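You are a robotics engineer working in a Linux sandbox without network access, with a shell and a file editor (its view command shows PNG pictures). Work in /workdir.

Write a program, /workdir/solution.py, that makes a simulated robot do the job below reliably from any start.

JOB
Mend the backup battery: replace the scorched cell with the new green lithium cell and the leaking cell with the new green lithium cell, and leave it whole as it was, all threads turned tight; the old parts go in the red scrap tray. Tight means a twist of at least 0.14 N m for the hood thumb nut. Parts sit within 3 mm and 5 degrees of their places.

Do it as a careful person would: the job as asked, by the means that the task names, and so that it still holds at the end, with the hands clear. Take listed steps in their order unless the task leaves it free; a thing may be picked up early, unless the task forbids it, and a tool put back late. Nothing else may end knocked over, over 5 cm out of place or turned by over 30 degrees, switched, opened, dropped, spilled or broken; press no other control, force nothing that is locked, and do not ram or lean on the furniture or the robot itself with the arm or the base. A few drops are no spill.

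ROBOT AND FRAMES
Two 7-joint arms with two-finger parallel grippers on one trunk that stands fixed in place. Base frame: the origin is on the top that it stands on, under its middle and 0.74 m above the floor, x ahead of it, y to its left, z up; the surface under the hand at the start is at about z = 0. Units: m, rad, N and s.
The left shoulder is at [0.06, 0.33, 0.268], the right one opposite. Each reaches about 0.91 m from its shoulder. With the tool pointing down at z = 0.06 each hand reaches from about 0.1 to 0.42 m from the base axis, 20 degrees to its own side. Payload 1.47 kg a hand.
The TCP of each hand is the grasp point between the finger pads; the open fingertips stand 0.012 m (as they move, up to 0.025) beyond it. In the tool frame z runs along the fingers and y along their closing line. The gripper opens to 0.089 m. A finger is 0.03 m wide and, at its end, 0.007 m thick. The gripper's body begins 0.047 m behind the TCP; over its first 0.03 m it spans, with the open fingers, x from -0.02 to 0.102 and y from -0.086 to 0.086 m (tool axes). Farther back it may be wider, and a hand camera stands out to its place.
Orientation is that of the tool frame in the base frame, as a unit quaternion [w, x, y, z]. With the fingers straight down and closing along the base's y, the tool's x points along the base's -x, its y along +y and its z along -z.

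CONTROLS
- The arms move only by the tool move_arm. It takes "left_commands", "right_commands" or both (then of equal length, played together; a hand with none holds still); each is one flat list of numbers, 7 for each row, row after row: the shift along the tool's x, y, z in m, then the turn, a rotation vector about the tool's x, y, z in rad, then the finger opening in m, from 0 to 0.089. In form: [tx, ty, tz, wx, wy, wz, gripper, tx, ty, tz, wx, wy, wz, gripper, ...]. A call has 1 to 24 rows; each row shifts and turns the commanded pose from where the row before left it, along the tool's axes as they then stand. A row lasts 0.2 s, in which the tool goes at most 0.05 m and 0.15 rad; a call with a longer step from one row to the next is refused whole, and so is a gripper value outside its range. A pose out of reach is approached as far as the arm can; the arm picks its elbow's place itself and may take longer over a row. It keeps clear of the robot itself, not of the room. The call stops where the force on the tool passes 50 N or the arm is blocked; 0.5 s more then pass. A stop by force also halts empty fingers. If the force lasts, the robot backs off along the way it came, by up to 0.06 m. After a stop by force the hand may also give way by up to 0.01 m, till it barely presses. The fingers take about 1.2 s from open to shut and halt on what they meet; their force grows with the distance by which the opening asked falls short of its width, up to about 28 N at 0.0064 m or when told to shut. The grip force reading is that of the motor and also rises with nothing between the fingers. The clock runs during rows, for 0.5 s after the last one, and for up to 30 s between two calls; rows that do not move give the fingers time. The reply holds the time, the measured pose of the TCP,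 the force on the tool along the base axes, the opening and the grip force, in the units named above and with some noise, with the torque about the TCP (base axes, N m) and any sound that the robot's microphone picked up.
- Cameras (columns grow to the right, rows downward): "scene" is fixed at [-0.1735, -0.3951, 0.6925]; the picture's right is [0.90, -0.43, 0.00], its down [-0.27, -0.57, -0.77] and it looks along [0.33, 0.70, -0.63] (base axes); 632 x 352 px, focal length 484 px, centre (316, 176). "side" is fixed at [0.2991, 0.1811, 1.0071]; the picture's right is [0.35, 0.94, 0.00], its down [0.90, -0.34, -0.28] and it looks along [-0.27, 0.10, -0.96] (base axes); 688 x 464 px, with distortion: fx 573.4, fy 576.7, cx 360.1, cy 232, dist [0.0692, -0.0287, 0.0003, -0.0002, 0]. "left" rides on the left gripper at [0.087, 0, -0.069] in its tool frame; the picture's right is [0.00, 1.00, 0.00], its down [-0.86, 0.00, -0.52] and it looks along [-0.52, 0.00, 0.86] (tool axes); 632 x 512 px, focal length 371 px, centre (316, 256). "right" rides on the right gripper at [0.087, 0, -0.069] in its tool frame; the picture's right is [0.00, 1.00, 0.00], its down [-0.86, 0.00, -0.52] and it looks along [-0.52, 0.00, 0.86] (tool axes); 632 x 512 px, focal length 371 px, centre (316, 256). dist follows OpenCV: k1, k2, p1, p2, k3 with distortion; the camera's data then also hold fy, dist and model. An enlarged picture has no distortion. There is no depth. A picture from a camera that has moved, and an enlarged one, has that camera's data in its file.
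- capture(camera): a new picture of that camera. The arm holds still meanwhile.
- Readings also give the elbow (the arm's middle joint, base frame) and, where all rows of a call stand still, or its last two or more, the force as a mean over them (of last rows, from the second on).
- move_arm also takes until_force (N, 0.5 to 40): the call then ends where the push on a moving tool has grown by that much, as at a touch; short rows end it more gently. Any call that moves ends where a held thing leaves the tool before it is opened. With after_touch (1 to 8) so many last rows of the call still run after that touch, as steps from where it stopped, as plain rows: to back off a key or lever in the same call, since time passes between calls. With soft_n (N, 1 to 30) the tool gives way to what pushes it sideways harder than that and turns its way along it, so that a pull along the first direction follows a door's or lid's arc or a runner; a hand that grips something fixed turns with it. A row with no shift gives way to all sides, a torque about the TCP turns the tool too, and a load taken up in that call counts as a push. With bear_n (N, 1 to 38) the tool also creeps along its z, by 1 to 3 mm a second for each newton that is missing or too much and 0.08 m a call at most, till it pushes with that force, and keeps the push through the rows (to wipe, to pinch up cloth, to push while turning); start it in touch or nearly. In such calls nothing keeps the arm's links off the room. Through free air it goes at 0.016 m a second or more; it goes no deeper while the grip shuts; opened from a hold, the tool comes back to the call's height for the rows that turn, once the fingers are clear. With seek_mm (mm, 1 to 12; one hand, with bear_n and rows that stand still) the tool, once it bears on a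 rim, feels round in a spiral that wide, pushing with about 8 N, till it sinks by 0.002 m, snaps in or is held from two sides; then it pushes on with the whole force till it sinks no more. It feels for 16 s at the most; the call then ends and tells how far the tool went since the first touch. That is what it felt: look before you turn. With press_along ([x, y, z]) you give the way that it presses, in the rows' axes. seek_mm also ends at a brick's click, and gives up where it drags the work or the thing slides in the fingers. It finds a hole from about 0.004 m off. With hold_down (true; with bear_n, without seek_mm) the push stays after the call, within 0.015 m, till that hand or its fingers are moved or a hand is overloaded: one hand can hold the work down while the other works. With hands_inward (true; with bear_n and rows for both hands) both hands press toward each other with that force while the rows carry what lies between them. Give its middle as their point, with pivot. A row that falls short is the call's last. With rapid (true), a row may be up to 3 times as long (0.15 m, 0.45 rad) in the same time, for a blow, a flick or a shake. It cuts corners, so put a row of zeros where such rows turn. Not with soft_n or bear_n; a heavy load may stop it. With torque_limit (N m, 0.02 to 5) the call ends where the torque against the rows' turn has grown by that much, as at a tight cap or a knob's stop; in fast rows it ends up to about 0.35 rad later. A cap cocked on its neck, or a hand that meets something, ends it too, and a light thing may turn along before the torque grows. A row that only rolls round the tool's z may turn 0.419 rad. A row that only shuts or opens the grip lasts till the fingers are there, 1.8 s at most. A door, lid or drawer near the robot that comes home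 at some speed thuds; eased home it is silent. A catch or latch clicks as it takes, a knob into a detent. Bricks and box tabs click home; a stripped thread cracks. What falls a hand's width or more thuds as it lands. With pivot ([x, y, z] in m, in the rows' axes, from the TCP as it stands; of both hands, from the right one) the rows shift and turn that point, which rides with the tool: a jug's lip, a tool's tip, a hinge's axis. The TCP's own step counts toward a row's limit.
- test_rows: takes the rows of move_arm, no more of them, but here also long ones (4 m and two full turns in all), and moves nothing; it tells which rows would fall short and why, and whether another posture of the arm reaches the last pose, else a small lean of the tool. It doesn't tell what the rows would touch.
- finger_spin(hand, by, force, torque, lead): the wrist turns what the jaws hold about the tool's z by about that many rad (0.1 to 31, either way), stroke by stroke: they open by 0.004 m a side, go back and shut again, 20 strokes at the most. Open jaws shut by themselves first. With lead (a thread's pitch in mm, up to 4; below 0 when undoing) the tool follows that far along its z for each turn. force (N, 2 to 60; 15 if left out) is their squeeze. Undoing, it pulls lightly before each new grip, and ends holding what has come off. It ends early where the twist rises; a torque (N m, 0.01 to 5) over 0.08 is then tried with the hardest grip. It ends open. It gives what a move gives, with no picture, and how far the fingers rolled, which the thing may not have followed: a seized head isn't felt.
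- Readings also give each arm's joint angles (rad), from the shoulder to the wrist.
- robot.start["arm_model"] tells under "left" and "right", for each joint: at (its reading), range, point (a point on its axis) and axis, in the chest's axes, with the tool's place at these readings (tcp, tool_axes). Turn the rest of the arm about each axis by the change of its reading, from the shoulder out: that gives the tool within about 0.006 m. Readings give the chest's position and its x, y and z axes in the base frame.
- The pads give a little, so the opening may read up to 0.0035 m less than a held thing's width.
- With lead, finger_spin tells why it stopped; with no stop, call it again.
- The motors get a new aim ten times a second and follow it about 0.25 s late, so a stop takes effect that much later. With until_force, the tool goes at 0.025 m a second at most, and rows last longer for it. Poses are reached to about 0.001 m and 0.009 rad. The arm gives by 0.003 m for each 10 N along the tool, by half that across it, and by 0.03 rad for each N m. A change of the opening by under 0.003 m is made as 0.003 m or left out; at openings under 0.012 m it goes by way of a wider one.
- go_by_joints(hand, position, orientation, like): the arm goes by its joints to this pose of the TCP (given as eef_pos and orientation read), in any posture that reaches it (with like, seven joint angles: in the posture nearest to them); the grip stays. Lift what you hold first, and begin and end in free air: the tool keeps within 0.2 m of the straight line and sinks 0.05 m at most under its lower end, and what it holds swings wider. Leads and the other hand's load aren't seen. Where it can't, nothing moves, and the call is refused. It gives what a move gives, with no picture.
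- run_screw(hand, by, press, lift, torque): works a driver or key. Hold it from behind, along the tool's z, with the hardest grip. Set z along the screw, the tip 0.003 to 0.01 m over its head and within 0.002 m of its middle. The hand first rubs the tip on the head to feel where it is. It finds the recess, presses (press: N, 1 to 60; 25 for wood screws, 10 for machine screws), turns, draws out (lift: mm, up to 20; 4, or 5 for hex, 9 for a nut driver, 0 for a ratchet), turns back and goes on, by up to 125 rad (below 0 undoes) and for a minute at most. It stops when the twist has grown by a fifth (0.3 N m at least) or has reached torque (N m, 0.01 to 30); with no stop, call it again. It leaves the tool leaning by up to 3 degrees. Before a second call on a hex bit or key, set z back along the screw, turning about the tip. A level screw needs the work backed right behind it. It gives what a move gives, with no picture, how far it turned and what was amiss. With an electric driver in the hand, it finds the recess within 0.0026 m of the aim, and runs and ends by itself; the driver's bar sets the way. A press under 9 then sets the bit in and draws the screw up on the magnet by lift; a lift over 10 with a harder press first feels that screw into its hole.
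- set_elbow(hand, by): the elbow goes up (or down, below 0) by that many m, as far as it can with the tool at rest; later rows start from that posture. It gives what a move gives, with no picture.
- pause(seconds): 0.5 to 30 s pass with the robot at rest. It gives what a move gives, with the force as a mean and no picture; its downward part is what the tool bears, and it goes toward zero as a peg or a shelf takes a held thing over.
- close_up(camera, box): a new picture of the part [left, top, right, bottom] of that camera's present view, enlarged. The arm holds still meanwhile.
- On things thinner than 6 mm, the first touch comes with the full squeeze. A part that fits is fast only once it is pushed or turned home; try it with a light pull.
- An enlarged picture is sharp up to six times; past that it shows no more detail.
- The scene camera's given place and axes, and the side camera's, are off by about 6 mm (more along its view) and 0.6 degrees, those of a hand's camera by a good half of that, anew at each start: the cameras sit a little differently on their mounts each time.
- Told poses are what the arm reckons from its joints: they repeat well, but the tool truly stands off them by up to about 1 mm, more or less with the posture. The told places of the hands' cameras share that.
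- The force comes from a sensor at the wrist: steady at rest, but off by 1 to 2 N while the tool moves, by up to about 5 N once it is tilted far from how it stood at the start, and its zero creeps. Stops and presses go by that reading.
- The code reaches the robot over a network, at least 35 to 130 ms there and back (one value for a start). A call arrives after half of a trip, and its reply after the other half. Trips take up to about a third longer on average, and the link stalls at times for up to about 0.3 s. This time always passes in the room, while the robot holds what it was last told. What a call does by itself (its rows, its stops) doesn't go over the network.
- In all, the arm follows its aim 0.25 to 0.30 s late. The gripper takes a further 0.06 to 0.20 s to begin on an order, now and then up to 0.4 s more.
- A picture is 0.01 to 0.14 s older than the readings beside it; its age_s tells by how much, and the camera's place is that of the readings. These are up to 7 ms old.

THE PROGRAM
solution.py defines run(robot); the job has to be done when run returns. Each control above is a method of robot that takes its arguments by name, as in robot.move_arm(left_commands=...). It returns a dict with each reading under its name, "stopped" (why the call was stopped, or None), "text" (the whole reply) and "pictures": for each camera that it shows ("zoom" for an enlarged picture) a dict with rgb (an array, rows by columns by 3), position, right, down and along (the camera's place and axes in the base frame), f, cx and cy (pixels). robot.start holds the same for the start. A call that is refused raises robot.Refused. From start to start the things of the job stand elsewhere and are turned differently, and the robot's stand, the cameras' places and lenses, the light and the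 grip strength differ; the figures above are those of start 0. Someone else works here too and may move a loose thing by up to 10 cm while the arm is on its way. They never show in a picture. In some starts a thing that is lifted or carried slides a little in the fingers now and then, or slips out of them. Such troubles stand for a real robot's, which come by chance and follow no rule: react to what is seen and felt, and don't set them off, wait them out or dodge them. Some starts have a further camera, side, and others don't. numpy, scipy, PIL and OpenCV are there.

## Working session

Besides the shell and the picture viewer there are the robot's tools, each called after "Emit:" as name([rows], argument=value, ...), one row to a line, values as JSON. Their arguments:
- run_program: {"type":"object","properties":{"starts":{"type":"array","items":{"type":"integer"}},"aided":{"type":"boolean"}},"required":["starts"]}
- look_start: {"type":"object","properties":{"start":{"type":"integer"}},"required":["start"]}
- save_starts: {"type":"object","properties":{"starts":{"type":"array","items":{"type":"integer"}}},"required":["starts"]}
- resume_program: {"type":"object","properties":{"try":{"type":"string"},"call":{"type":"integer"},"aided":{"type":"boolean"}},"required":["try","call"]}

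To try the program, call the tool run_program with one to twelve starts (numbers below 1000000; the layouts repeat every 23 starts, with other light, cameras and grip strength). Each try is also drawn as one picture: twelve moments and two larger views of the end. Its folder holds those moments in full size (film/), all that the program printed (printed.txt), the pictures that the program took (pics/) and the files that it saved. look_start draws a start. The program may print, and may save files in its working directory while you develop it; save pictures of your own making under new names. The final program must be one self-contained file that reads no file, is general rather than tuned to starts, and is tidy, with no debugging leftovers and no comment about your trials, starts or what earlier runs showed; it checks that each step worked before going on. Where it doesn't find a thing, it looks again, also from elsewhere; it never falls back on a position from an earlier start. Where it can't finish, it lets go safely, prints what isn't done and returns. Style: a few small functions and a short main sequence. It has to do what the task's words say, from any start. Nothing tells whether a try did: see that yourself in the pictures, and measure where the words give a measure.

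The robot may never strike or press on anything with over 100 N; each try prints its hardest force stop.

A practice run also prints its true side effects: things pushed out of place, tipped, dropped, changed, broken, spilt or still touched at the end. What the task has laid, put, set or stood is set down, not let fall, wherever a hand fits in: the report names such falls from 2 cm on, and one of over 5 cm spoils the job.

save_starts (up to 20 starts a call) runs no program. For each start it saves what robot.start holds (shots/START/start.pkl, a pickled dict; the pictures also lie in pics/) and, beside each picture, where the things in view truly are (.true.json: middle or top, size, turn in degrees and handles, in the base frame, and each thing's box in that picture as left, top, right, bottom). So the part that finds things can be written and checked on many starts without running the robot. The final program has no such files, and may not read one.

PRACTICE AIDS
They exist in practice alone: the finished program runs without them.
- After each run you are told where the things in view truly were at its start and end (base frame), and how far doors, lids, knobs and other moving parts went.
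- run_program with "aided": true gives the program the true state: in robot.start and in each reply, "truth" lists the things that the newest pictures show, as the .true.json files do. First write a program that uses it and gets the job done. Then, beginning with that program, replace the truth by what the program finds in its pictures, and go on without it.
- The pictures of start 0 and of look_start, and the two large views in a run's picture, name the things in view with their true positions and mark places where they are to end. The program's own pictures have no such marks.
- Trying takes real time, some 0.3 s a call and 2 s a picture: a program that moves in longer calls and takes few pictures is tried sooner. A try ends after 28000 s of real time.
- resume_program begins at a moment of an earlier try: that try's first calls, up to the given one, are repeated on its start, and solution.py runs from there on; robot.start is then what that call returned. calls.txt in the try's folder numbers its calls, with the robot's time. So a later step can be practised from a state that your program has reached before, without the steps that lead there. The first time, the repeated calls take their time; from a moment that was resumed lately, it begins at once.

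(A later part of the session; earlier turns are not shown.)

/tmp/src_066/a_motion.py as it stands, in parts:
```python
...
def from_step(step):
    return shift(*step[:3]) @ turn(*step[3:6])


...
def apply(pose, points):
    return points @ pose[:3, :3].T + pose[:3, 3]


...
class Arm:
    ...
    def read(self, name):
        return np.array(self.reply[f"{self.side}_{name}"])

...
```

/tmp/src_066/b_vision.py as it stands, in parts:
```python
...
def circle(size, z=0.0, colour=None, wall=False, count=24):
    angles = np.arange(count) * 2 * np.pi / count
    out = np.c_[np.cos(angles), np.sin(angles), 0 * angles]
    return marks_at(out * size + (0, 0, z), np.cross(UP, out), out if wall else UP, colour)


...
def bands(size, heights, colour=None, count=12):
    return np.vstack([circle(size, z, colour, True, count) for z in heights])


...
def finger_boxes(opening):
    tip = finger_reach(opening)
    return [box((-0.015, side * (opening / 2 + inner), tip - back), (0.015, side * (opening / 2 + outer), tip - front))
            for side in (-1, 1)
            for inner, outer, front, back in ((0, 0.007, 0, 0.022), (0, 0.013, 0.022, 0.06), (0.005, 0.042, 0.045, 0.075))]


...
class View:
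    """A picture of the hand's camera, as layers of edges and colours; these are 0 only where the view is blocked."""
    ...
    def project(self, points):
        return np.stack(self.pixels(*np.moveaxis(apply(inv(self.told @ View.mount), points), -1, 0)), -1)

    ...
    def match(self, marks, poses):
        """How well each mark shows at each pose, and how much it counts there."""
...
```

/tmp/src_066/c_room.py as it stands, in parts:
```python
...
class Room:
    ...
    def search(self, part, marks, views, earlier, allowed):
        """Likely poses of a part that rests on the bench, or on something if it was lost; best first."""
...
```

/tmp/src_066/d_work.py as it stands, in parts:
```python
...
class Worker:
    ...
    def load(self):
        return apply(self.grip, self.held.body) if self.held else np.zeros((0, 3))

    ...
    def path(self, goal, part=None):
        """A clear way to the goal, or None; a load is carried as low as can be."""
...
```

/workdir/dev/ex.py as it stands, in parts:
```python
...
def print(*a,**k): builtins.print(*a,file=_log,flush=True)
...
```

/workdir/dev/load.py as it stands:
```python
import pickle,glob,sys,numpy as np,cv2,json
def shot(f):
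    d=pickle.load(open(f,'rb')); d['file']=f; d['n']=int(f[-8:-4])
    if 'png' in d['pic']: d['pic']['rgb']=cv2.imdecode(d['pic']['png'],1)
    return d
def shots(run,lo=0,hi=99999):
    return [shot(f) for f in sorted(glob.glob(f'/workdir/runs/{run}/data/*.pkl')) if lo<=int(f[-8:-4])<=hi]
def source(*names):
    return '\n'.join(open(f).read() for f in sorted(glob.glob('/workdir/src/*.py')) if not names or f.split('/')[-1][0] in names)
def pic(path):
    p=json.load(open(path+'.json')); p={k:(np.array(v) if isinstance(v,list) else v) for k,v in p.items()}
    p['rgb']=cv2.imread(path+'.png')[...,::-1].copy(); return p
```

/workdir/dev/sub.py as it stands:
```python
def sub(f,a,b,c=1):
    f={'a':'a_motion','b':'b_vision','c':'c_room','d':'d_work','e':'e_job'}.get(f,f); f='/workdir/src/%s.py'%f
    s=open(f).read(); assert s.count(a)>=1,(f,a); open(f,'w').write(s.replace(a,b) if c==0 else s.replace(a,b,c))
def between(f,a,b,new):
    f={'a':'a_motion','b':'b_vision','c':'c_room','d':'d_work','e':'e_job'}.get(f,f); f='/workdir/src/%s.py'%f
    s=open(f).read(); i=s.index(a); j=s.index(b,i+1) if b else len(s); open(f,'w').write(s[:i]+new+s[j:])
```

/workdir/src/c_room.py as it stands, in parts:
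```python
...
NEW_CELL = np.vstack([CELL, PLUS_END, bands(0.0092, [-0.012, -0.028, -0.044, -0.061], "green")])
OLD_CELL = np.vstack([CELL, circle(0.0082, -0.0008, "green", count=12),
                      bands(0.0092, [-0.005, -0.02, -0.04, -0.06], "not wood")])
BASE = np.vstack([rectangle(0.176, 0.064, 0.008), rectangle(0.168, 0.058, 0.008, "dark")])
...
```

```bash
cd /workdir && cat > /tmp/t_tw.py <<'E'
import glob,re
for f in sorted(glob.glob('/workdir/runs/0[4-6]*/log.txt')):
    tag='';cnt={};hard=0
    for l in open(f):
        if l.startswith('====='): tag=' '.join(l.split()[1:-2])
        m=re.search(r' (?:move|set_|go_b) l .*J \[([^\]]*)\]',l)
        if m:
            J=[float(x) for x in m.group(1).split(',')]
            if abs(J[0])>2 or abs(J[2])>1.2 or abs(J[4])>2 or J[5]<0:
                k='W' if abs(J[4])>2 or J[5]<0 else 'S'
                cnt[k+':'+tag]=cnt.get(k+':'+tag,0)+1
        m=re.search(r'arm so far: (\d+) N',l)
        if m: hard=max(hard,int(m.group(1)))
    cnt={k:v for k,v in cnt.items() if not any(w in k for w in('spares','survey','place','lay once'))}
    if cnt or hard: print(f.split('/')[3],int(f.split('/')[3].split('start')[1])%23,hard,str(cnt)[:260])
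E
python3 /tmp/t_tw.py
```

```text
041_start49 3 0 {'S:take off hood': 6}
044_start120 5 0 {'S:take off nut': 200, 'S:take off hood': 22, 'S:take off board': 23, 'S:find bad cells': 5, 'S:scrap old cell': 29}
044_start133 18 0 {'W:take off nut': 7, 'S:take off board': 1, 'S:mount board': 1, 'S:mount hood': 6, 'S:mount nut': 1}
044_start134 19 0 {'S:mount new cell': 3}
050_start138 0 0 {'S:mount new cell': 3}
050_start140 2 0 {'S:mount new cell': 1, 'S:mount board': 3, 'S:mount hood': 1}
050_start141 3 0 {'S:mount board': 4, 'S:mount hood': 3}
050_start147 9 0 {'S:mount new cell': 5}
054_start142 4 0 {'S:mount new cell': 1}
054_start316 17 0 {'S:mount hood': 4}
054_start336 14 0 {'S:mount hood': 1}
054_start356 11 0 {'S:mount board': 5}
057_start401 10 0 {'S:mount board': 6}
057_start403 12 0 {'S:take off nut': 1, 'S:mount new cell': 3, 'S:mount board': 1}
057_start405 14 0 {'S:mount new cell': 5}
057_start406 15 0 {'S:battery': 3}
057_start407 16 0 {'S:battery': 21}
058_start409 18 0 {'W:battery': 19, 'S:mount hood': 6}
058_start414 0 120 {}
065_start436 22 0 {'S:mount hood': 4}
065_start630 9 0 {'S:mount new cell': 4}
065_start639 18 0 {'S:mount nut': 1}
065_start659 15 0 {'S:mount nut': 1}
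066_start414 0 0 {'S:mount hood': 3, 'S:mount nut': 2}
066_start600 2 0 {'S:take off nut': 1, 'S:scrap old cell': 1, 'S:mount board': 1, 'S:put back': 1}
066_start605 7 0 {'S:battery': 1, 'S:put back': 2}
066_start609 11 0 {'S:take off hood': 4, 'S:mount hood': 4}
066_start612 14 0 {'S:mount board': 3, 'S:mount hood': 3, 'S:mount nut': 4}
067_start613 15 0 {'S:mount new cell': 3, 'S:mount board': 1}
067_start615 17 0 {'S:take off nut': 5}
067_start616 18 55 {'W:battery': 19}
067_start617 19 0 {'S:put back': 4}
067_start618 20 0 {'S:mount hood': 1}
067_start620 22 0 {'S:mount hood': 4}
```

View /tmp/m.png

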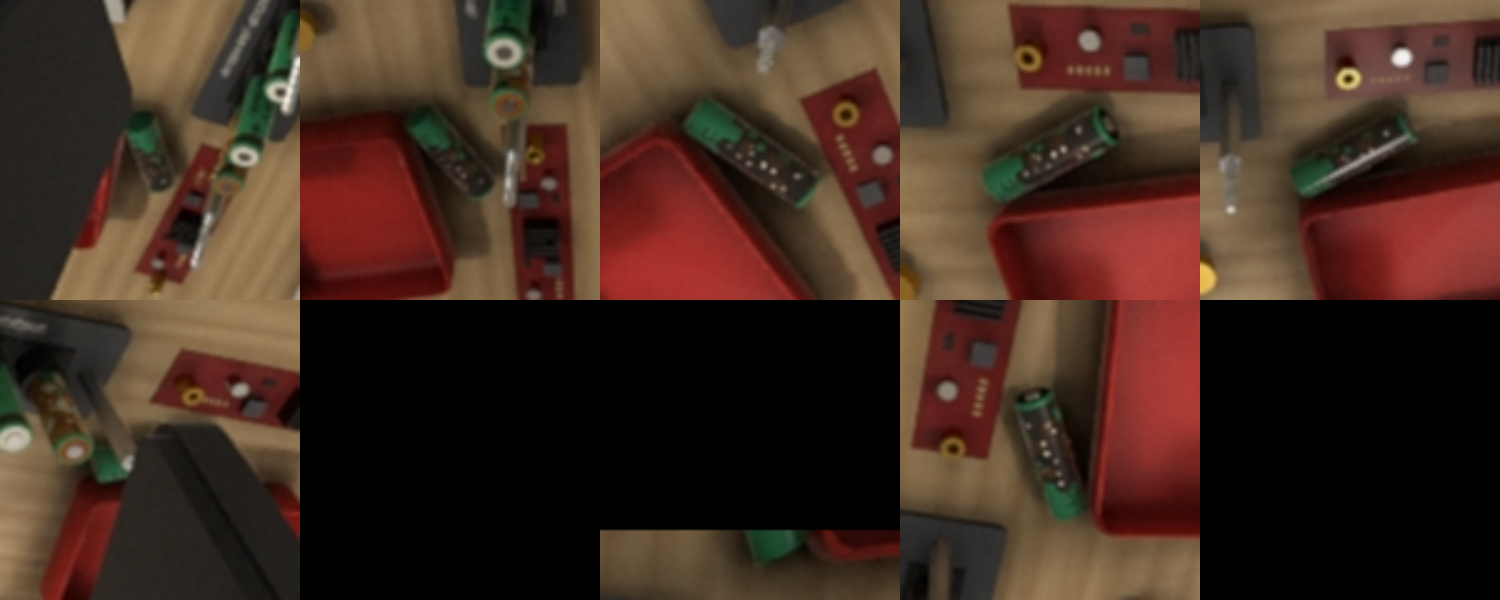

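```bash
cd /workdir && ls -t /tmp/*.py | head -30; grep -l "tumbled\|\.lose()" /tmp/*.py; nproc; free -g | head -2; du -sh runs; df -h /workdir | tail -1
```

```text
/tmp/t_tw.py
/tmp/t615.py
/tmp/t_room2.py
/tmp/t_moved.py
/tmp/t_room.py
/tmp/t604.py
/tmp/t413.py
/tmp/solution_055.py
/tmp/t10.py
/tmp/t9.py
/tmp/t8.py
/tmp/t7.py
/tmp/t12.py
/tmp/t11.py
/tmp/t6.py
/tmp/built_044.py
/tmp/t1.py
/tmp/t5.py
/tmp/t4.py
/tmp/t3.py
/tmp/t2.py
/tmp/c1.py
/tmp/v3.py
/tmp/e8.py
/tmp/e7.py
/tmp/v2.py
/tmp/n3.py
/tmp/n2.py
/tmp/e6.py
/tmp/e5.py
/tmp/built_044.py
/tmp/e2.py
/tmp/e5.py
/tmp/e6.py
/tmp/e7.py
/tmp/p1.py
/tmp/solution_055.py
/tmp/t615.py
2
               total        used        free      shared  buff/cache   available
Mem:               3           0           2           0           0           3
22G	runs
/dev/vda        252G   24G   58G  30% /
```

```bash
cd /workdir && cat > /tmp/cases.py <<'E'
# lists surveys (with truth) in which a lost part was searched
import glob,re,pickle,os
cases=[]
for f in sorted(glob.glob('/workdir/runs/0[2-6]*/log.txt')):
    run=f.split('/')[3]; L=open(f).read().split('\n'); caps=[]; tag=None; first=None; seen=set(); nsurv=0
    for i,l in enumerate(L):
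        if l.startswith('====='):
            tag=l; caps=[]
            if 'survey 0' in l: first=int(l.split('@')[1]); seen=set()
        m=re.match(r'#(\d+) capture',l)
        if m: caps.append(int(m.group(1)))
        if l.startswith('find ') and tag and 'survey' not in tag and len(caps)>=8:
            kind=l[5:].split(' (')[0]; key=(kind,tag.split('@')[0][:-2])
            if key in seen: continue
            seen.add(key)
            p=f'/workdir/runs/{run}/data/%04d.pkl'%caps[-1]
            if not os.path.exists(p): continue
            d=pickle.load(open(p,'rb'))
            cases.append(dict(run=run,kind=kind,caps=caps[-10:],first=first,truth=bool(d['truth']),line=l[:90],tag=tag))
pickle.dump(cases,open('/tmp/cases.pk','wb'))
print(len(cases),sum(c['truth'] for c in cases))
import collections
print(collections.Counter((c['kind'],c['truth'],c['first'] is not None) for c in cases))
E
python3 /tmp/cases.py
```

```text
Traceback (most recent call last):
  File "/tmp/cases.py", line 9, in <module>
    if 'survey 0' in l: first=int(l.split('@')[1]); seen=set()
                                  ~~~~~~~~~~~~^^^
IndexError: list index out of range
```

```bash
cd /workdir && sed -i "s/if 'survey 0' in l: first/if 'survey 0 @' in l: first/" /tmp/cases.py && python3 /tmp/cases.py && python3 -c "
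import pickle
for c in pickle.load(open('/tmp/cases.pk','rb')): print(c['run'],c['first'],c['caps'][-1],c['truth'],c['tag'][6:],'|',c['line'][:70])"
```

```text
163 161
Counter({('new cell', True, True): 9, ('board', True, True): 7, ('new cell', True, False): 3, ('nut', True, True): 3, ('new cell 0.468', True, True): 2, ('new cell 0.475', True, True): 2, ('hood', True, False): 2, ('hood', True, True): 2, ('new cell 0.257', True, True): 1, ('new cell 0.261', True, True): 1, ('new cell 0.262', True, True): 1, ('nut 0.732', True, True): 1, ('nut 0.721', True, True): 1, ('board 0.555', True, True): 1, ('battery 0.525', True, True): 1, ('battery 0.234', True, True): 1, ('battery 0.175', True, True): 1, ('battery 0.241', True, True): 1, ('battery 0.169', True, True): 1, ('battery 0.243', True, True): 1, ('new cell 0.519', True, True): 1, ('new cell 0.564', True, True): 1, ('new cell 0.391', True, True): 1, ('nut 0.606', True, True): 1, ('new cell 0.436', True, True): 1, ('board 0.260', True, True): 1, ('board 0.262', True, True): 1, ('board 0.257', True, True): 1, ('board 0.266', True, True): 1, ('board 0.268', True, True): 1, ('board 0.267', True, True): 1, ('new cell 0.567', True, True): 1, ('nut 0.522', True, True): 1, ('nut 0.359', True, True): 1, ('nut 0.500', True, True): 1, ('battery 0.529', False, True): 1, ('nut 0.588', True, True): 1, ('nut 0.532', True, True): 1, ('board 0.584', True, True): 1, ('nut 0.471', True, True): 1, ('nut 0.607', True, True): 1, ('nut 0.568', True, True): 1, ('hood 0.296', True, True): 1, ('hood 0.309', True, True): 1, ('hood 0.291', True, True): 1, ('hood 0.293', True, True): 1, ('hood 0.308', True, True): 1, ('hood 0.304', True, True): 1, ('hood 0.299', True, True): 1, ('hood 0.465', True, True): 1, ('board 0.674', True, True): 1, ('nut 0.601',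 True, True): 1, ('nut 0.438', True, True): 1, ('nut 0.679', True, True): 1, ('new cell 0.472', True, True): 1, ('new cell 0.455', True, True): 1, ('new cell 0.451', True, True): 1, ('new cell 0.454', True, True): 1, ('new cell 0.461', True, True): 1, ('new cell 0.464', True, True): 1, ('new cell 0.453', True, True): 1, ('new cell 0.459', True, True): 1, ('new cell 0.473', True, True): 1, ('new cell 0.457', True, True): 1, ('new cell 0.462', True, True): 1, ('new cell 0.463', True, True): 1, ('new cell 0.449', True, True): 1, ('new cell 0.456', True, True): 1, ('new cell 0.452', True, True): 1, ('new cell 0.433', True, True): 1, ('new cell 0.465', True, True): 1, ('new cell 0.474', True, True): 1, ('new cell 0.448', True, True): 1, ('new cell 0.469', True, True): 1, ('new cell 0.435', True, True): 1, ('new cell 0.399', True, True): 1, ('new cell 0.375', True, True): 1, ('new cell 0.424', True, True): 1, ('new cell 0.450', True, True): 1, ('new cell 0.429', True, True): 1, ('new cell 0.419', True, True): 1, ('new cell 0.515', True, True): 1, ('nut 0.515', True, True): 1, ('nut 0.365', True, True): 1, ('nut 0.460', True, True): 1, ('nut 0.474', True, True): 1, ('nut 0.341', True, True): 1, ('hood 0.674', True, True): 1, ('hood 0.715', True, True): 1, ('hood 0.732', True, True): 1, ('hood 0.703', True, True): 1, ('hood 0.696', True, True): 1, ('hood 0.720', True, True): 1, ('hood 0.731', True, True): 1, ('hood 0.647', True, True): 1, ('hood 0.717', True, True): 1, ('hood 0.693', True, True): 1, ('hood 0.666', True, True): 1, ('hood 0.681', True, True): 1, ('hood 0.706', True, True): 1, ('hood 0.680', True, True): 1, ('hood 0.683', True, True): 1, ('hood 0.682', True, True): 1, ('hood 0.685', True, True): 1, ('hood 0.668', True, True): 1, ('hood 0.700', True, True): 1, ('hood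 0.688', True, True): 1, ('hood 0.602', True, True): 1, ('hood 0.725', True, True): 1, ('hood 0.694', True, True): 1, ('hood 0.687', True, True): 1, ('hood 0.713', True, True): 1, ('hood 0.729', True, True): 1, ('hood 0.590', True, True): 1, ('hood 0.679', True, True): 1, ('hood 0.686', True, True): 1, ('hood 0.705', True, True): 1, ('hood 0.672', True, True): 1, ('hood 0.658', True, True): 1, ('hood 0.714', True, True): 1, ('hood 0.695', True, True): 1, ('hood 0.719', True, True): 1, ('hood 0.759', True, True): 1, ('hood 0.755', True, True): 1, ('hood 0.711', True, True): 1, ('hood 0.722', True, True): 1, ('hood 0.761', True, True): 1, ('hood 0.716', True, True): 1, ('new cell 0.291', True, True): 1, ('new cell 0.299', True, True): 1, ('new cell 0.298', True, True): 1, ('new cell 0.296', True, True): 1, ('new cell 0.311', True, True): 1, ('nut 0.469', True, True): 1, ('nut 0.574', True, True): 1, ('hood 0.614', True, True): 1, ('board', False, False): 1, ('battery', True, False): 1, ('battery', True, True): 1, ('holder', True, True): 1, ('old cell', True, True): 1})
024_start22 1 489 True stand ready new cell 2 @453 | find new cell 0.257 (286 -280 7 up0.0: 0.22) (275 -288 11 up0.0: 0.22)
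024_start22 1 564 True stand ready new cell 4 @528 | find new cell 0.261 (276 -285 11 up0.0: 0.25) (275 -279 8 up0.0: 0.25)
024_start22 1 601 True stand ready new cell 5 @566 | find new cell 0.262 (287 -279 7 up0.0: 0.21) (187 -280 7 up0.0: 0.26) 
026_start1 1 1138 True mount nut 4 @1101 | find nut 0.732 (336 284 13 up1.0: 0.73) (286 -166 13 up1.0: 0.22) (318
027_start11 1 807 True mount nut 1 @772 | find nut 0.721 (346 273 13 up1.0: 0.72) (211 -46 10 up1.0: 0.20) (222 
027_start3 1 638 True mount board 1 @602 | find board 0.555 (214 588 0 up1.0: 0.56) (218 19 6 up1.0: 0.28) (247 1
028_start14 1 1168 True mount nut 4 @1122 | find battery 0.525 (275 223 -0 up1.0: 0.52) (275 223 -0 up1.0: 0.52) (
028_start18 1 460 True take off hood 3 @422 | find battery 0.234 (225 161 -2 up1.0: 0.23) (220 12 -3 up1.0: 0.17) (2
028_start18 1 497 True take off hood 4 @462 | find battery 0.175 (229 12 -1 up1.0: 0.17) (205 15 -3 up1.0: 0.17) (22
028_start18 1 533 True take off hood 5 @499 | find battery 0.241 (219 75 -3 up1.0: 0.16) (221 11 -1 up1.0: 0.17) (26
028_start18 1 570 True take off hood 6 @535 | find battery 0.169 (222 12 -1 up1.0: 0.17) (230 12 -1 up1.0: 0.17) (22
028_start18 1 608 True take off hood 7 @572 | find battery 0.243 (235 12 -1 up1.0: 0.18) (226 160 -1 up1.0: 0.24) (2
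029_start16 1 147 True stand up early new cell 1 @110 | find new cell 0.519 (274 -236 8 up0.0: 0.23) (285 425 9 up0.0: 0.52) (
029_start16 1 703 True mount new cell 1 @667 | find new cell 0.564 (305 287 7 up0.0: 0.47) (273 -235 8 up0.0: 0.26) (
029_start16 1 798 True mount new cell 2 @761 | find new cell 0.391 (185 -232 8 up0.0: 0.26) (275 -237 9 up0.0: 0.25) 
029_start18 1 1066 True mount nut 1 @1027 | find nut 0.606 (65 122 14 up1.0: 0.61) (31 -285 11 up1.0: 0.11) (-29 -
030_start16 1 166 True stand up early new cell 1 @128 | find new cell 0.436 (274 -237 8 up0.0: 0.25) (186 -232 8 up0.0: 0.26) 
030_start17 1 91 True stand up early new cell 1 @54 | find new cell 0.468 (249 258 8 up0.0: 0.47) (274 -277 7 up0.0: 0.24) (
030_start17 1 930 True mount board 1 @893 | find board 0.260 (287 549 3 up1.0: 0.24) (282 561 6 up1.0: 0.20) (167 
030_start17 1 968 True mount board 2 @930 | find board 0.262 (280 560 6 up1.0: 0.20) (108 -82 6 up1.0: 0.26) (167 
030_start17 1 1007 True mount board 3 @968 | find board 0.257 (171 -57 6 up1.0: 0.26) (280 558 6 up1.0: 0.21) (280 
030_start17 1 1044 True mount board 4 @1007 | find board 0.266 (108 -82 6 up1.0: 0.26) (281 558 6 up1.0: 0.21) (281 
030_start17 1 1120 True mount board 6 @1082 | find board 0.268 (287 549 2 up1.0: 0.24) (171 -56 5 up1.0: 0.27) (169 
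030_start17 1 1157 True mount board 7 @1120 | find board 0.267 (169 -57 5 up1.0: 0.26) (287 549 3 up1.0: 0.23) (107 
030_start5 1 106 True stand up early new cell 1 @71 | find new cell 0.567 (274 -287 9 up0.0: 0.19) (285 -292 12 up0.0: 0.20)
030_start5 1 252 True take off nut 1 @214 | find nut 0.522 (189 4 16 up1.0: 0.52) (31 -282 10 up1.0: 0.09) (45 -26
033_start26 1 336 True take off nut 1 @297 | find nut 0.359 (308 399 10 up1.0: 0.31) (307 400 2 up-1.0: 0.29) (310 
033_start35 1 264 True take off nut 1 @226 | find nut 0.500 (241 296 0 up-1.0: 0.50) (242 296 14 up1.0: 0.47) (240 
033_start35 1 610 False take off hood 1 @574 | find battery 0.529 (179 130 0 up1.0: 0.53) (189 126 0 up1.0: 0.36) (17
033_start36 1 260 True take off nut 1 @222 | find nut 0.588 (302 -20 10 up1.0: 0.59) (226 240 98 up1.0: 0.00) (302 
033_start36 1 427 True take off nut 2 @387 | find nut 0.532 (271 297 0 up-1.0: 0.53) (271 297 14 up1.0: 0.48) (224 
033_start36 1 746 True take off board 1 @707 | find board 0.584 (254 104 1 up1.0: 0.58) (159 -53 5 up1.0: 0.32) (185 
034_start26 1 278 True take off nut 1 @242 | find nut 0.471 (249 343 0 up-1.0: 0.47) (252 346 8 up0.0: 0.35) (247 3
034_start35 1 203 True take off nut 1 @167 | find nut 0.607 (350 452 0 up-1.0: 0.61) (350 451 14 up1.0: 0.52) (350 
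034_start36 1 220 True take off nut 1 @183 | find nut 0.568 (367 -1 0 up-1.0: 0.57) (367 -1 15 up1.0: 0.46) (367 3 
034_start36 1 469 True take off hood 1 @432 | find hood 0.296 (440 56 -3 up-1.0: 0.20) (442 59 26 up1.0: 0.21) (403 
034_start36 1 505 True take off hood 2 @469 | find hood 0.309 (456 116 95 up1.0: 0.17) (410 58 -2 up-1.0: 0.29) (454
034_start36 1 543 True take off hood 3 @505 | find hood 0.291 (461 82 59 up-1.0: 0.19) (441 61 20 up1.0: 0.21) (441 
034_start36 1 581 True take off hood 4 @543 | find hood 0.293 (419 325 2 up-1.0: 0.28) (433 322 -3 up-1.0: 0.27) (41
034_start36 1 619 True take off hood 5 @581 | find hood 0.308 (453 118 102 up1.0: 0.16) (440 61 -2 up-1.0: 0.21) (41
034_start36 1 657 True take off hood 6 @619 | find hood 0.304 (411 63 -3 up-1.0: 0.30) (434 52 17 up-1.0: 0.23) (442
034_start36 1 694 True take off hood 7 @657 | find hood 0.299 (434 52 17 up-1.0: 0.24) (448 112 77 up-1.0: 0.17) (41
034_start47 1 497 True take off hood 1 @457 | find hood 0.465 (103 -95 1 up-1.0: 0.47) (414 241 2 up-1.0: 0.24) (414
034_start76 1 103 True stand up early new cell 0 @58 | find new cell 0.475 (299 478 8 up0.0: 0.47) (291 -182 8 up0.0: 0.23) (
035_start111 1 844 True mount board 2 @806 | find board 0.674 (305 -38 2 up1.0: 0.52) (298 -18 1 up1.0: 0.41) (306 
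035_start111 1 1133 True mount nut 1 @1095 | find nut 0.601 (306 316 13 up1.0: 0.60) (306 316 3 up-1.0: 0.51) (306 
035_start111 1 1198 True mount nut 2 @1161 | find nut 0.438 (208 393 12 up-1.0: 0.42) (209 391 22 up1.0: 0.44) (208
036_start100 1 811 True mount nut 1 @774 | find nut 0.679 (216 183 13 up1.0: 0.68) (216 183 3 up-1.0: 0.57) (210 
036_start109 1 104 True stand up early new cell 0 @55 | find new cell 0.472 (163 212 9 up0.0: 0.47) (187 217 7 up0.0: 0.24) (2
036_start109 1 150 True stand up early new cell 0 @55 | find new cell 0.455 (163 211 9 up0.0: 0.45) (227 246 9 up0.0: 0.32) (1
036_start109 1 196 True stand up early new cell 0 @55 | find new cell 0.451 (163 212 9 up0.0: 0.45) (228 245 9 up0.0: 0.33) (1
036_start109 1 243 True stand up early new cell 0 @55 | find new cell 0.454 (185 217 8 up0.0: 0.22) (165 208 9 up0.0: 0.40) (1
036_start109 1 336 True stand up early new cell 0 @55 | find new cell 0.461 (163 212 9 up0.0: 0.46) (171 226 6 up0.0: 0.31) (1
036_start109 1 384 True stand up early new cell 0 @55 | find new cell 0.464 (163 212 9 up0.0: 0.46) (227 246 9 up0.0: 0.34) (1
036_start109 1 430 True stand up early new cell 0 @55 | find new cell 0.453 (163 211 9 up0.0: 0.45) (191 172 10 up0.0: 0.33) (
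036_start109 1 475 True stand up early new cell 0 @55 | find new cell 0.459 (163 212 9 up0.0: 0.46) (221 242 9 up0.0: 0.36) (1
036_start109 1 520 True stand up early new cell 0 @55 | find new cell 0.473 (163 212 9 up0.0: 0.47) (227 245 9 up0.0: 0.32) (1
036_start109 1 623 True stand up early new cell 1 @520 | find new cell 0.457 (163 211 9 up0.0: 0.46) (227 246 9 up0.0: 0.32) (1
036_start109 1 670 True stand up early new cell 1 @520 | find new cell 0.462 (163 211 9 up0.0: 0.46) (221 243 9 up0.0: 0.37) (1
036_start109 1 761 True stand up early new cell 1 @520 | find new cell 0.463 (163 211 9 up0.0: 0.46) (232 329 24 up0.0: 0.36) (
036_start109 1 808 True stand up early new cell 1 @520 | find new cell 0.449 (221 243 9 up0.0: 0.35) (163 211 9 up0.0: 0.45) (2
036_start109 1 996 True stand up early new cell 1 @520 | find new cell 0.456 (163 212 9 up0.0: 0.46) (191 172 9 up0.0: 0.31) (1
036_start109 1 1167 True stand up early new cell 2 @1041 | find new cell 0.452 (228 246 9 up0.0: 0.33) (163 211 9 up0.0: 0.45) (1
036_start109 1 1213 True stand up early new cell 2 @1041 | find new cell 0.433 (164 212 11 up0.0: 0.43) (228 246 9 up0.0: 0.32) (
036_start109 1 1259 True stand up early new cell 2 @1041 | find new cell 0.465 (227 246 9 up0.0: 0.34) (163 211 9 up0.0: 0.46) (1
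036_start109 1 1400 True stand up early new cell 2 @1041 | find new cell 0.475 (164 212 9 up0.0: 0.48) (191 171 14 up0.0: 0.32) (
036_start109 1 1447 True stand up early new cell 2 @1041 | find new cell 0.474 (164 212 9 up0.0: 0.47) (190 227 12 up0.0: 0.27) (
036_start109 1 1539 True stand up early new cell 2 @1041 | find new cell 0.468 (164 212 9 up0.0: 0.47) (189 218 6 up0.0: 0.22) (1
036_start109 1 1707 True stand up early new cell 4 @1582 | find new cell 0.448 (164 212 9 up0.0: 0.45) (228 247 9 up0.0: 0.32) (1
036_start109 1 1977 True stand up early new cell 6 @1804 | find new cell 0.469 (165 212 10 up0.0: 0.47) (229 246 9 up0.0: 0.34) (
036_start109 1 2115 True stand up early new cell 6 @1804 | find new cell 0.435 (182 213 9 up0.0: 0.43) (190 226 9 up0.0: 0.28) (2
037_start109 1 237 True stand up spares 1 @143 | find new cell 0.399 (189 211 9 up0.0: 0.40) (242 249 9 up0.0: 0.35) (1
037_start109 1 287 True stand up spares 1 @143 | find new cell 0.375 (191 202 9 up0.0: 0.38) (245 241 9 up0.0: 0.33) (1
037_start109 1 334 True stand up spares 1 @143 | find new cell 0.424 (183 205 9 up0.0: 0.42) (237 243 8 up0.0: 0.35) (1
037_start109 1 385 True stand up spares 1 @143 | find new cell 0.450 (238 257 8 up0.0: 0.39) (184 218 9 up0.0: 0.45) (1
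037_start109 1 433 True stand up spares 1 @143 | find new cell 0.429 (206 219 9 up0.0: 0.43) (254 263 9 up0.0: 0.38) (2
037_start109 1 485 True stand up spares 1 @143 | find new cell 0.419 (225 221 9 up0.0: 0.42) (267 271 9 up0.0: 0.37) (2
037_start122 1 104 True stand up spares 0 @55 | find new cell 0.515 (291 485 9 up0.0: 0.51) (289 -182 14 up0.0: 0.23) 
037_start26 1 285 True take off nut 1 @246 | find nut 0.515 (277 337 13 up1.0: 0.52) (277 337 2 up-1.0: 0.46) (277 
037_start35 1 212 True take off nut 1 @171 | find nut 0.365 (379 -110 11 up0.0: 0.37) (388 -110 10 up0.0: 0.36) (38
037_start35 1 447 True take off nut 6 @361 | find nut 0.460 (387 -101 11 up0.0: 0.46) (297 248 96 up1.0: 0.00) (380
037_start35 1 532 True take off nut 7 @447 | find nut 0.474 (387 -102 11 up0.0: 0.47) (377 -99 23 up0.0: 0.35) (298
037_start35 1 577 True take off nut 7 @447 | find nut 0.341 (383 -102 12 up1.0: 0.33) (384 -102 3 up-1.0: 0.33) (37
037_start36 1 367 True take off hood 1 @330 | find hood 0.674 (206 132 23 up1.0: 0.67) (206 132 0 up-1.0: 0.59) (196
037_start36 1 421 True take off hood 1 @330 | find hood 0.715 (227 111 0 up-1.0: 0.63) (227 111 23 up1.0: 0.72) (236
037_start36 1 467 True take off hood 1 @330 | find hood 0.732 (225 110 24 up1.0: 0.73) (224 110 0 up-1.0: 0.64) (224
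037_start36 1 513 True take off hood 1 @330 | find hood 0.703 (221 109 0 up-1.0: 0.62) (221 109 23 up1.0: 0.70) (221
037_start36 1 561 True take off hood 1 @330 | find hood 0.696 (218 108 0 up-1.0: 0.61) (219 108 23 up1.0: 0.70) (227
037_start36 1 607 True take off hood 1 @330 | find hood 0.720 (217 108 23 up1.0: 0.72) (210 118 23 up1.0: 0.48) (217
037_start36 1 654 True take off hood 1 @330 | find hood 0.731 (216 107 24 up1.0: 0.73) (216 107 1 up-1.0: 0.64) (222
037_start36 1 698 True take off hood 1 @330 | find hood 0.647 (216 107 0 up-1.0: 0.65) (231 83 23 up1.0: 0.42) (222 
037_start36 1 744 True take off hood 1 @330 | find hood 0.717 (216 107 24 up1.0: 0.72) (216 107 1 up-1.0: 0.64) (210
037_start36 1 789 True take off hood 1 @330 | find hood 0.693 (216 107 23 up1.0: 0.69) (219 101 0 up-1.0: 0.54) (215
037_start36 1 835 True take off hood 1 @330 | find hood 0.666 (225 114 0 up-1.0: 0.58) (225 115 24 up1.0: 0.67) (230
037_start36 1 922 True take off hood 2 @842 | find hood 0.681 (221 113 24 up1.0: 0.68) (227 103 23 up1.0: 0.50) (221
037_start36 1 967 True take off hood 2 @842 | find hood 0.706 (215 123 1 up-1.0: 0.50) (220 112 -0 up-1.0: 0.61) (22
037_start36 1 1012 True take off hood 2 @842 | find hood 0.680 (225 106 1 up-1.0: 0.53) (224 108 23 up1.0: 0.51) (213
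037_start36 1 1056 True take off hood 2 @842 | find hood 0.683 (221 113 23 up1.0: 0.68) (220 113 0 up-1.0: 0.61) (220
037_start36 1 1103 True take off hood 2 @842 | find hood 0.682 (221 113 23 up1.0: 0.68) (220 112 0 up-1.0: 0.60) (221
037_start36 1 1149 True take off hood 2 @842 | find hood 0.685 (220 113 1 up-1.0: 0.61) (211 107 1 up-1.0: 0.36) (214
037_start36 1 1196 True take off hood 2 @842 | find hood 0.668 (220 113 0 up-1.0: 0.58) (220 112 0 up-1.0: 0.58) (221
037_start36 1 1285 True take off hood 2 @842 | find hood 0.700 (221 113 23 up1.0: 0.70) (220 112 0 up-1.0: 0.62) (230
037_start36 1 1377 True take off hood 2 @842 | find hood 0.688 (220 113 0 up-1.0: 0.61) (220 113 23 up1.0: 0.69) (220
037_start36 1 1505 True take off hood 3 @1377 | find hood 0.602 (220 112 1 up-1.0: 0.60) (220 112 1 up-1.0: 0.60) (214
037_start36 1 1551 True take off hood 3 @1377 | find hood 0.725 (220 112 0 up-1.0: 0.64) (220 113 23 up1.0: 0.72) (220
037_start36 1 1596 True take off hood 3 @1377 | find hood 0.694 (220 113 23 up1.0: 0.69) (219 115 23 up1.0: 0.60) (228
037_start36 1 1686 True take off hood 3 @1377 | find hood 0.687 (220 113 23 up1.0: 0.69) (206 104 1 up-1.0: 0.29) (220
037_start36 1 1825 True take off hood 3 @1377 | find hood 0.713 (220 113 23 up1.0: 0.71) (220 113 1 up-1.0: 0.63) (218
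037_start36 1 1915 True take off hood 3 @1377 | find hood 0.729 (220 112 1 up-1.0: 0.64) (223 106 1 up-1.0: 0.53) (214
037_start36 1 2000 True take off hood 4 @1915 | find hood 0.590 (221 111 1 up-1.0: 0.55) (220 112 0 up-1.0: 0.59) (218
037_start36 1 2094 True take off hood 4 @1915 | find hood 0.679 (220 113 23 up1.0: 0.68) (217 117 23 up1.0: 0.53) (220
037_start36 1 2185 True take off hood 4 @1915 | find hood 0.686 (220 112 0 up-1.0: 0.61) (220 113 23 up1.0: 0.69) (220
037_start36 1 2231 True take off hood 4 @1915 | find hood 0.705 (219 112 0 up-1.0: 0.63) (226 103 23 up1.0: 0.49) (214
037_start36 1 2323 True take off hood 4 @1915 | find hood 0.672 (219 112 0 up-1.0: 0.60) (219 113 23 up1.0: 0.67) (227
037_start36 1 2368 True take off hood 4 @1915 | find hood 0.658 (218 112 1 up-1.0: 0.60) (212 123 23 up1.0: 0.47) (219
037_start36 1 2412 True take off hood 4 @1915 | find hood 0.714 (218 112 24 up1.0: 0.71) (217 112 0 up-1.0: 0.63) (218
037_start36 1 2456 True take off hood 4 @1915 | find hood 0.695 (218 112 0 up-1.0: 0.61) (212 122 0 up-1.0: 0.49) (218
037_start36 1 2542 True take off hood 5 @2456 | find hood 0.719 (243 68 1 up-1.0: 0.49) (233 85 23 up1.0: 0.72) (233 8
037_start36 1 2588 True take off hood 5 @2456 | find hood 0.759 (230 84 0 up-1.0: 0.67) (230 84 23 up1.0: 0.76) (225 9
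037_start36 1 2688 True take off hood 5 @2456 | find hood 0.755 (207 95 0 up-1.0: 0.67) (206 97 23 up1.0: 0.72) (208 9
037_start36 1 2738 True take off hood 5 @2456 | find hood 0.711 (208 96 23 up1.0: 0.71) (208 96 23 up1.0: 0.71) (211 9
037_start36 1 2786 True take off hood 5 @2456 | find hood 0.722 (209 97 23 up1.0: 0.72) (209 97 1 up-1.0: 0.64) (206 1
037_start36 1 2883 True take off hood 5 @2456 | find hood 0.761 (203 93 23 up1.0: 0.76) (201 96 0 up-1.0: 0.59) (203 9
037_start47 1 532 True take off hood 1 @495 | find hood 0.716 (128 -77 -0 up-1.0: 0.64) (128 -77 23 up1.0: 0.72) (12
038_start110 1 151 True stand up spares 1 @113 | find new cell 0.291 (290 -182 14 up0.0: 0.22) (275 -181 8 up0.0: 0.00)
038_start110 1 207 True stand up spares 2 @169 | find new cell 0.299 (289 -183 8 up0.0: 0.24) (187 -180 8 up0.0: 0.30) 
038_start110 1 264 True stand up spares 3 @226 | find new cell 0.298 (275 -180 8 up0.0: 0.30) (289 -182 8 up0.0: 0.25) 
038_start110 1 425 True stand up spares 5 @336 | find new cell 0.296 (185 -142 7 up0.0: 0.30) (276 -143 7 up0.0: 0.29) 
038_start110 1 526 True stand up spares 7 @489 | find new cell 0.311 (276 -142 9 up0.0: 0.30) (187 -141 9 up0.0: 0.31) 
038_start26 1 283 True take off nut 1 @246 | find nut 0.469 (247 339 1 up-1.0: 0.47) (247 339 16 up1.0: 0.39) (251 
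038_start35 1 213 True take off nut 1 @171 | find nut 0.574 (312 127 2 up-1.0: 0.57) (312 125 15 up0.0: 0.45) (313 
038_start36 1 369 True take off hood 1 @330 | find hood 0.614 (218 140 23 up1.0: 0.61) (218 140 0 up-1.0: 0.52) (218
039_start110 None 166 True stand up spares 1 @130 | find new cell (402 501 12 up0.0: 0.38) (394 503 12 up0.0: 0.34) (394 5
040_start110 None 165 True stand up spares 1 @129 | find new cell (277 527 8 up0.0: 0.38) (278 525 10 up0.0: 0.33) (277 52
041_start49 None 512 True take off hood 1 @470 | find hood (373 236 20 up-0.9: 0.15) (24 -306 45 up0.9: 0.12) (37 -292 
042_start49 None 529 True take off hood 1 @491 | find hood (223 568 10 up-1.0: 0.50) (223 568 10 up-1.0: 0.50) (223 568
043_start35 None 484 False take off board 1 @446 | find board (343 401 8 up-1.0: 0.58) (343 401 17 up1.0: 0.44) (344 400 
044_start131 1 751 True mount hood 1 @714 | find hood (329 -124 12 up1.0: 0.64) (329 -124 12 up-1.0: 0.56) (329 -1
044_start132 1 120 True stand up spares 1 @83 | find new cell (129 260 9 up0.0: 0.42) (129 261 9 up0.0: 0.36) (128 261
044_start132 1 604 True take off board 1 @566 | find board (233 237 9 up-1.0: 0.52) (236 237 19 up1.0: 0.40) (236 237 
044_start133 1 1408 True mount hood 2 @1369 | find hood (38 158 12 up1.0: 0.49) (38 158 12 up-1.0: 0.38) (38 158 12 
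044_start137 1 174 True stand up spares 1 @136 | find new cell (114 281 10 up0.0: 0.30) (119 287 8 up0.0: 0.29) (122 29
045_start137 None 189 True stand up spares 1 @152 | find new cell (296 351 33 up1.0: 0.37) (114 281 10 up0.0: 0.30) (119 2
047_start132 None 610 True take off board 1 @574 | find battery (275 187 51 up1.0: 0.13) (246 225 50 up1.0: 0.12) (277 15
050_start139 1 959 True mount hood 1 @907 | find battery (263 86 53 up1.0: 0.46) (263 86 53 up1.0: 0.46) (263 86 5
050_start140 1 501 True mount new cell 1 @462 | find new cell (241 355 10 up0.0: 0.46) (241 355 9 up0.0: 0.42) (241 35
050_start141 1 675 True mount board 1 @636 | find board (254 373 17 up1.0: 0.36) (255 370 17 up1.0: 0.35) (256 370 
050_start147 1 734 True mount board 1 @696 | find board (292 345 7 up1.0: 0.56) (292 345 7 up1.0: 0.56) (282 339 7 
054_start316 1 602 True take off board 1 @564 | find board (260 -57 7 up1.0: 0.59) (260 -57 7 up1.0: 0.59) (260 -63 6 
054_start356 1 852 True mount nut 1 @816 | find nut (275 354 7 up1.0: 0.56) (275 354 10 up-1.0: 0.48) (275 355 9 
057_start407 674 947 True take off nut 1 @909 | find nut (303 100 7 up1.0: 0.51) (303 100 9 up-1.0: 0.46) (303 100 10 
058_start408 1 628 True place new cell 2 @591 | find new cell (272 530 9 up0.0: 0.41) (271 528 10 up0.0: 0.40) (279 52
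060_start15 3 115 True stand up spares 1 @78 | find new cell (255 482 9 up0.0: 0.48) (254 482 8 up0.0: 0.41) (255 486
065_start606 3 884 True mount board 1 @848 | find board (245 584 6 up1.0: 0.49) (246 582 10 up1.0: 0.40) (239 580 6
065_start639 3 164 True stand up spares 1 @127 | find new cell (185 595 9 up0.0: 0.44) (185 595 9 up0.0: 0.44) (184 595
065_start639 3 771 True mount board 1 @735 | find board (26 569 6 up1.0: 0.35) (28 565 9 up1.0: 0.30) (26 582 5 up1
066_start600 3 225 True place new cell 1 @185 | find new cell (243 456 8 up0.0: 0.32) (242 459 6 up0.0: 0.26) (243 456
066_start600 306 1071 True mount board 1 @1032 | find board (214 94 6 up1.0: 0.45) (216 94 12 up1.0: 0.40) (221 99 11 u
066_start610 3 210 True place new cell 1 @156 | find holder (118 384 7 up1.0: 0.62) (118 384 7 up1.0: 0.62) (123 379 1
066_start612 510 616 True stand up spares 1 @578 | find new cell (316 341 9 up0.0: 0.44) (316 341 9 up0.0: 0.44) (316 341
067_start615 3 359 True place new cell 1 @319 | find new cell (456 614 7 up0.0: 0.37) (456 615 6 up0.0: 0.37) (455 615
067_start615 2216 2696 True take off nut 1 @2655 | find nut (140 88 7 up1.0: 0.59) (140 88 9 up-1.0: 0.51) (140 88 9 up0.
067_start615 2216 2978 True scrap old cell 1 @2940 | find old cell (260 126 31 up0.0: 0.36) (269 131 53 up0.0: 0.36) (266 1
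```

```bash
cd /workdir && cat > /tmp/t_old.py <<'E'
import sys; sys.path.insert(0,'/workdir/dev')
from load import *
note=lambda *a,**k:None
exec(source())
ims=[]
for run in ('067_start604','067_start614','065_start659'):
    for f in sorted(glob.glob(f'/workdir/runs/{run}/data/*.pkl')):
        d=pickle.load(open(f,'rb'))
        if 'scrap' not in d['tag']: continue
        d=shot(f); st=d['state']; View.mount=st['mount']
        if st['held'] is None: continue
        v=View(d['pic'],st['wood']); r=d['reply']; w_,x,y,z=r['left_orientation']
        T=from_step(np.r_[r['left_eef_pos'],Rotation.from_quat([x,y,z,w_]).as_rotvec()])@st['grip']
        u,w=v.project(apply(T,np.array([0,0,-0.03]))).astype(int)
        ims.append(cv2.resize(v.rgb[w-90:w+90,u-50:u+50],None,fx=1.5,fy=1.5))
ims=ims[::2][:10]
cv2.imwrite('/tmp/m.png',np.hstack(ims)[...,::-1])
E
python3 /tmp/t_old.py
```

```text
(no output)
```

View /tmp/m.png

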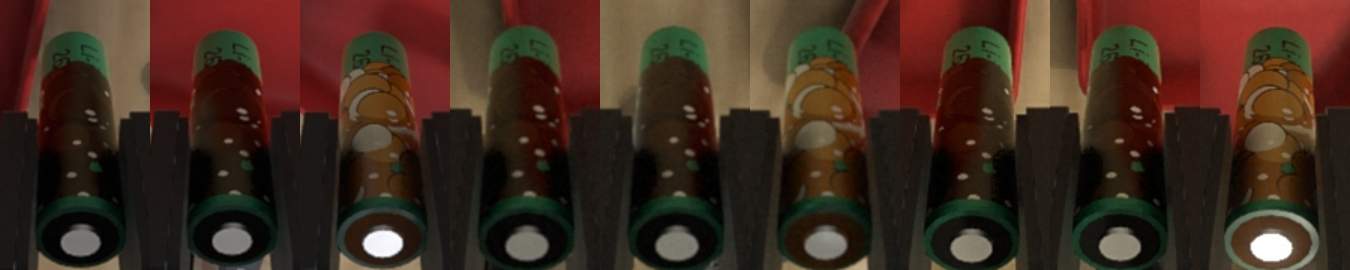

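```bash
cd /workdir && PYTHONPATH=dev python3 - <<'E'
from sub import *
sub('c','''OLD_CELL = np.vstack([CELL, circle(0.0082, -0.0008, "green", count=12),
                      bands(0.0092, [-0.005, -0.02, -0.04, -0.06], "not wood")])''','''OLD_CELL = np.vstack([CELL, circle(0.0082, -0.0008, "green", count=12), bands(0.0092, [-0.053, -0.061], "green"),
                      bands(0.0092, [-0.005, -0.02, -0.04], "not wood")])''')
E
cat > /tmp/t_old2.py <<'E'
import sys; sys.path.insert(0,'/workdir/dev')
from load import *
note=lambda *a,**k:None
exec(source())
OLD0=np.vstack([CELL, circle(0.0082, -0.0008, "green", count=12),bands(0.0092, [-0.005, -0.02, -0.04, -0.06], "not wood")])
for run in ('067_start604','067_start614','065_start659','065_start436','065_start630'):
    out=[]
    for f in sorted(glob.glob(f'/workdir/runs/{run}/data/*.pkl')):
        d=pickle.load(open(f,'rb'))
        if 'scrap' not in d['tag']: continue
        d=shot(f); st=d['state']; View.mount=st['mount']
        r=d['reply']; w_,x,y,z=r['left_orientation']
        T=from_step(np.r_[r['left_eef_pos'],Rotation.from_quat([x,y,z,w_]).as_rotvec()])
        v=View(d['pic'],st['wood'],[apply(T,p) for p in finger_boxes(r['left_gripper_width'])])
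        cands=[(p,m) for i,(k,p,m,s) in enumerate(st['parts']) if k=='old cell' and p is not None]
        p,m=min(cands,key=lambda c:norm(c[0][:3,3]-T[:3,3]))
        if st['held'] is not None: p=T@st['grip']
        a,b=(fit(M,[v],p,(0.002,0.002,0.001,0,0,0))[0:2] for M in (OLD0,OLD_CELL))
        out.append('%s%.2f>%.2f(%.1f)'%('H' if st['held'] is not None else 'M' if m else 'T',a[1],b[1],1000*norm(a[0][:3,3]-b[0][:3,3])))
    print(run,*out[:16])
E
python3 /tmp/t_old2.py
```

```text
067_start604 M0.62>0.57(0.1) M0.65>0.57(0.3) M0.60>0.59(0.1) H0.60>0.58(0.9) H0.61>0.57(1.2) H0.62>0.59(0.5) T0.75>0.66(1.0) T0.76>0.67(0.1) T0.76>0.67(1.8) M0.67>0.60(0.0) M0.66>0.58(0.1) M0.39>0.38(0.2) H0.51>0.56(0.7) H0.55>0.52(2.4) H0.54>0.52(2.1) T0.70>0.61(0.1)
067_start614 M0.67>0.61(2.0) M0.70>0.64(0.2) M0.61>0.61(0.1) H0.66>0.65(0.0) H0.63>0.63(0.0) H0.65>0.64(0.0) T0.74>0.65(0.6) T0.76>0.67(0.8) T0.76>0.66(0.0) M0.69>0.62(0.0) M0.67>0.60(0.0) M0.42>0.42(0.1) H0.60>0.59(0.0) H0.58>0.57(0.1) H0.58>0.57(0.2) T0.73>0.63(0.0)
065_start659 M0.62>0.56(0.3) M0.65>0.59(0.0) M0.57>0.57(0.0) H0.56>0.53(0.7) H0.66>0.65(0.8) H0.65>0.64(0.0) T0.72>0.65(0.6) T0.77>0.69(0.1) T0.76>0.67(0.0) M0.62>0.53(0.0) T0.42>0.43(0.6) M0.42>0.40(0.1) H0.56>0.55(1.7) H0.56>0.53(3.4) H0.56>0.52(3.2) T0.74>0.64(0.1)
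065_start436 M0.62>0.57(0.9) M0.67>0.60(0.2) M0.58>0.55(0.0) H0.64>0.62(0.0) H0.59>0.59(0.0) H0.59>0.59(0.5) T0.73>0.65(0.4) T0.76>0.67(0.7) M0.37>0.21(0.0) M0.63>0.55(0.1) T0.78>0.72(0.0) M0.41>0.40(0.0) H0.53>0.54(1.2) H0.53>0.53(1.3) H0.53>0.54(1.4) T0.71>0.62(0.2)
065_start630 M0.63>0.58(2.1) M0.68>0.62(0.2) M0.58>0.61(0.7) H0.61>0.59(0.3) H0.63>0.58(2.4) H0.64>0.58(1.3) T0.75>0.67(0.8) T0.75>0.66(0.3) T0.77>0.69(1.5) M0.67>0.59(0.0) T0.64>0.68(0.1) M0.38>0.38(0.0) H0.50>0.56(1.7) H0.59>0.51(2.8) H0.58>0.50(1.9) T0.72>0.64(0.0)
```

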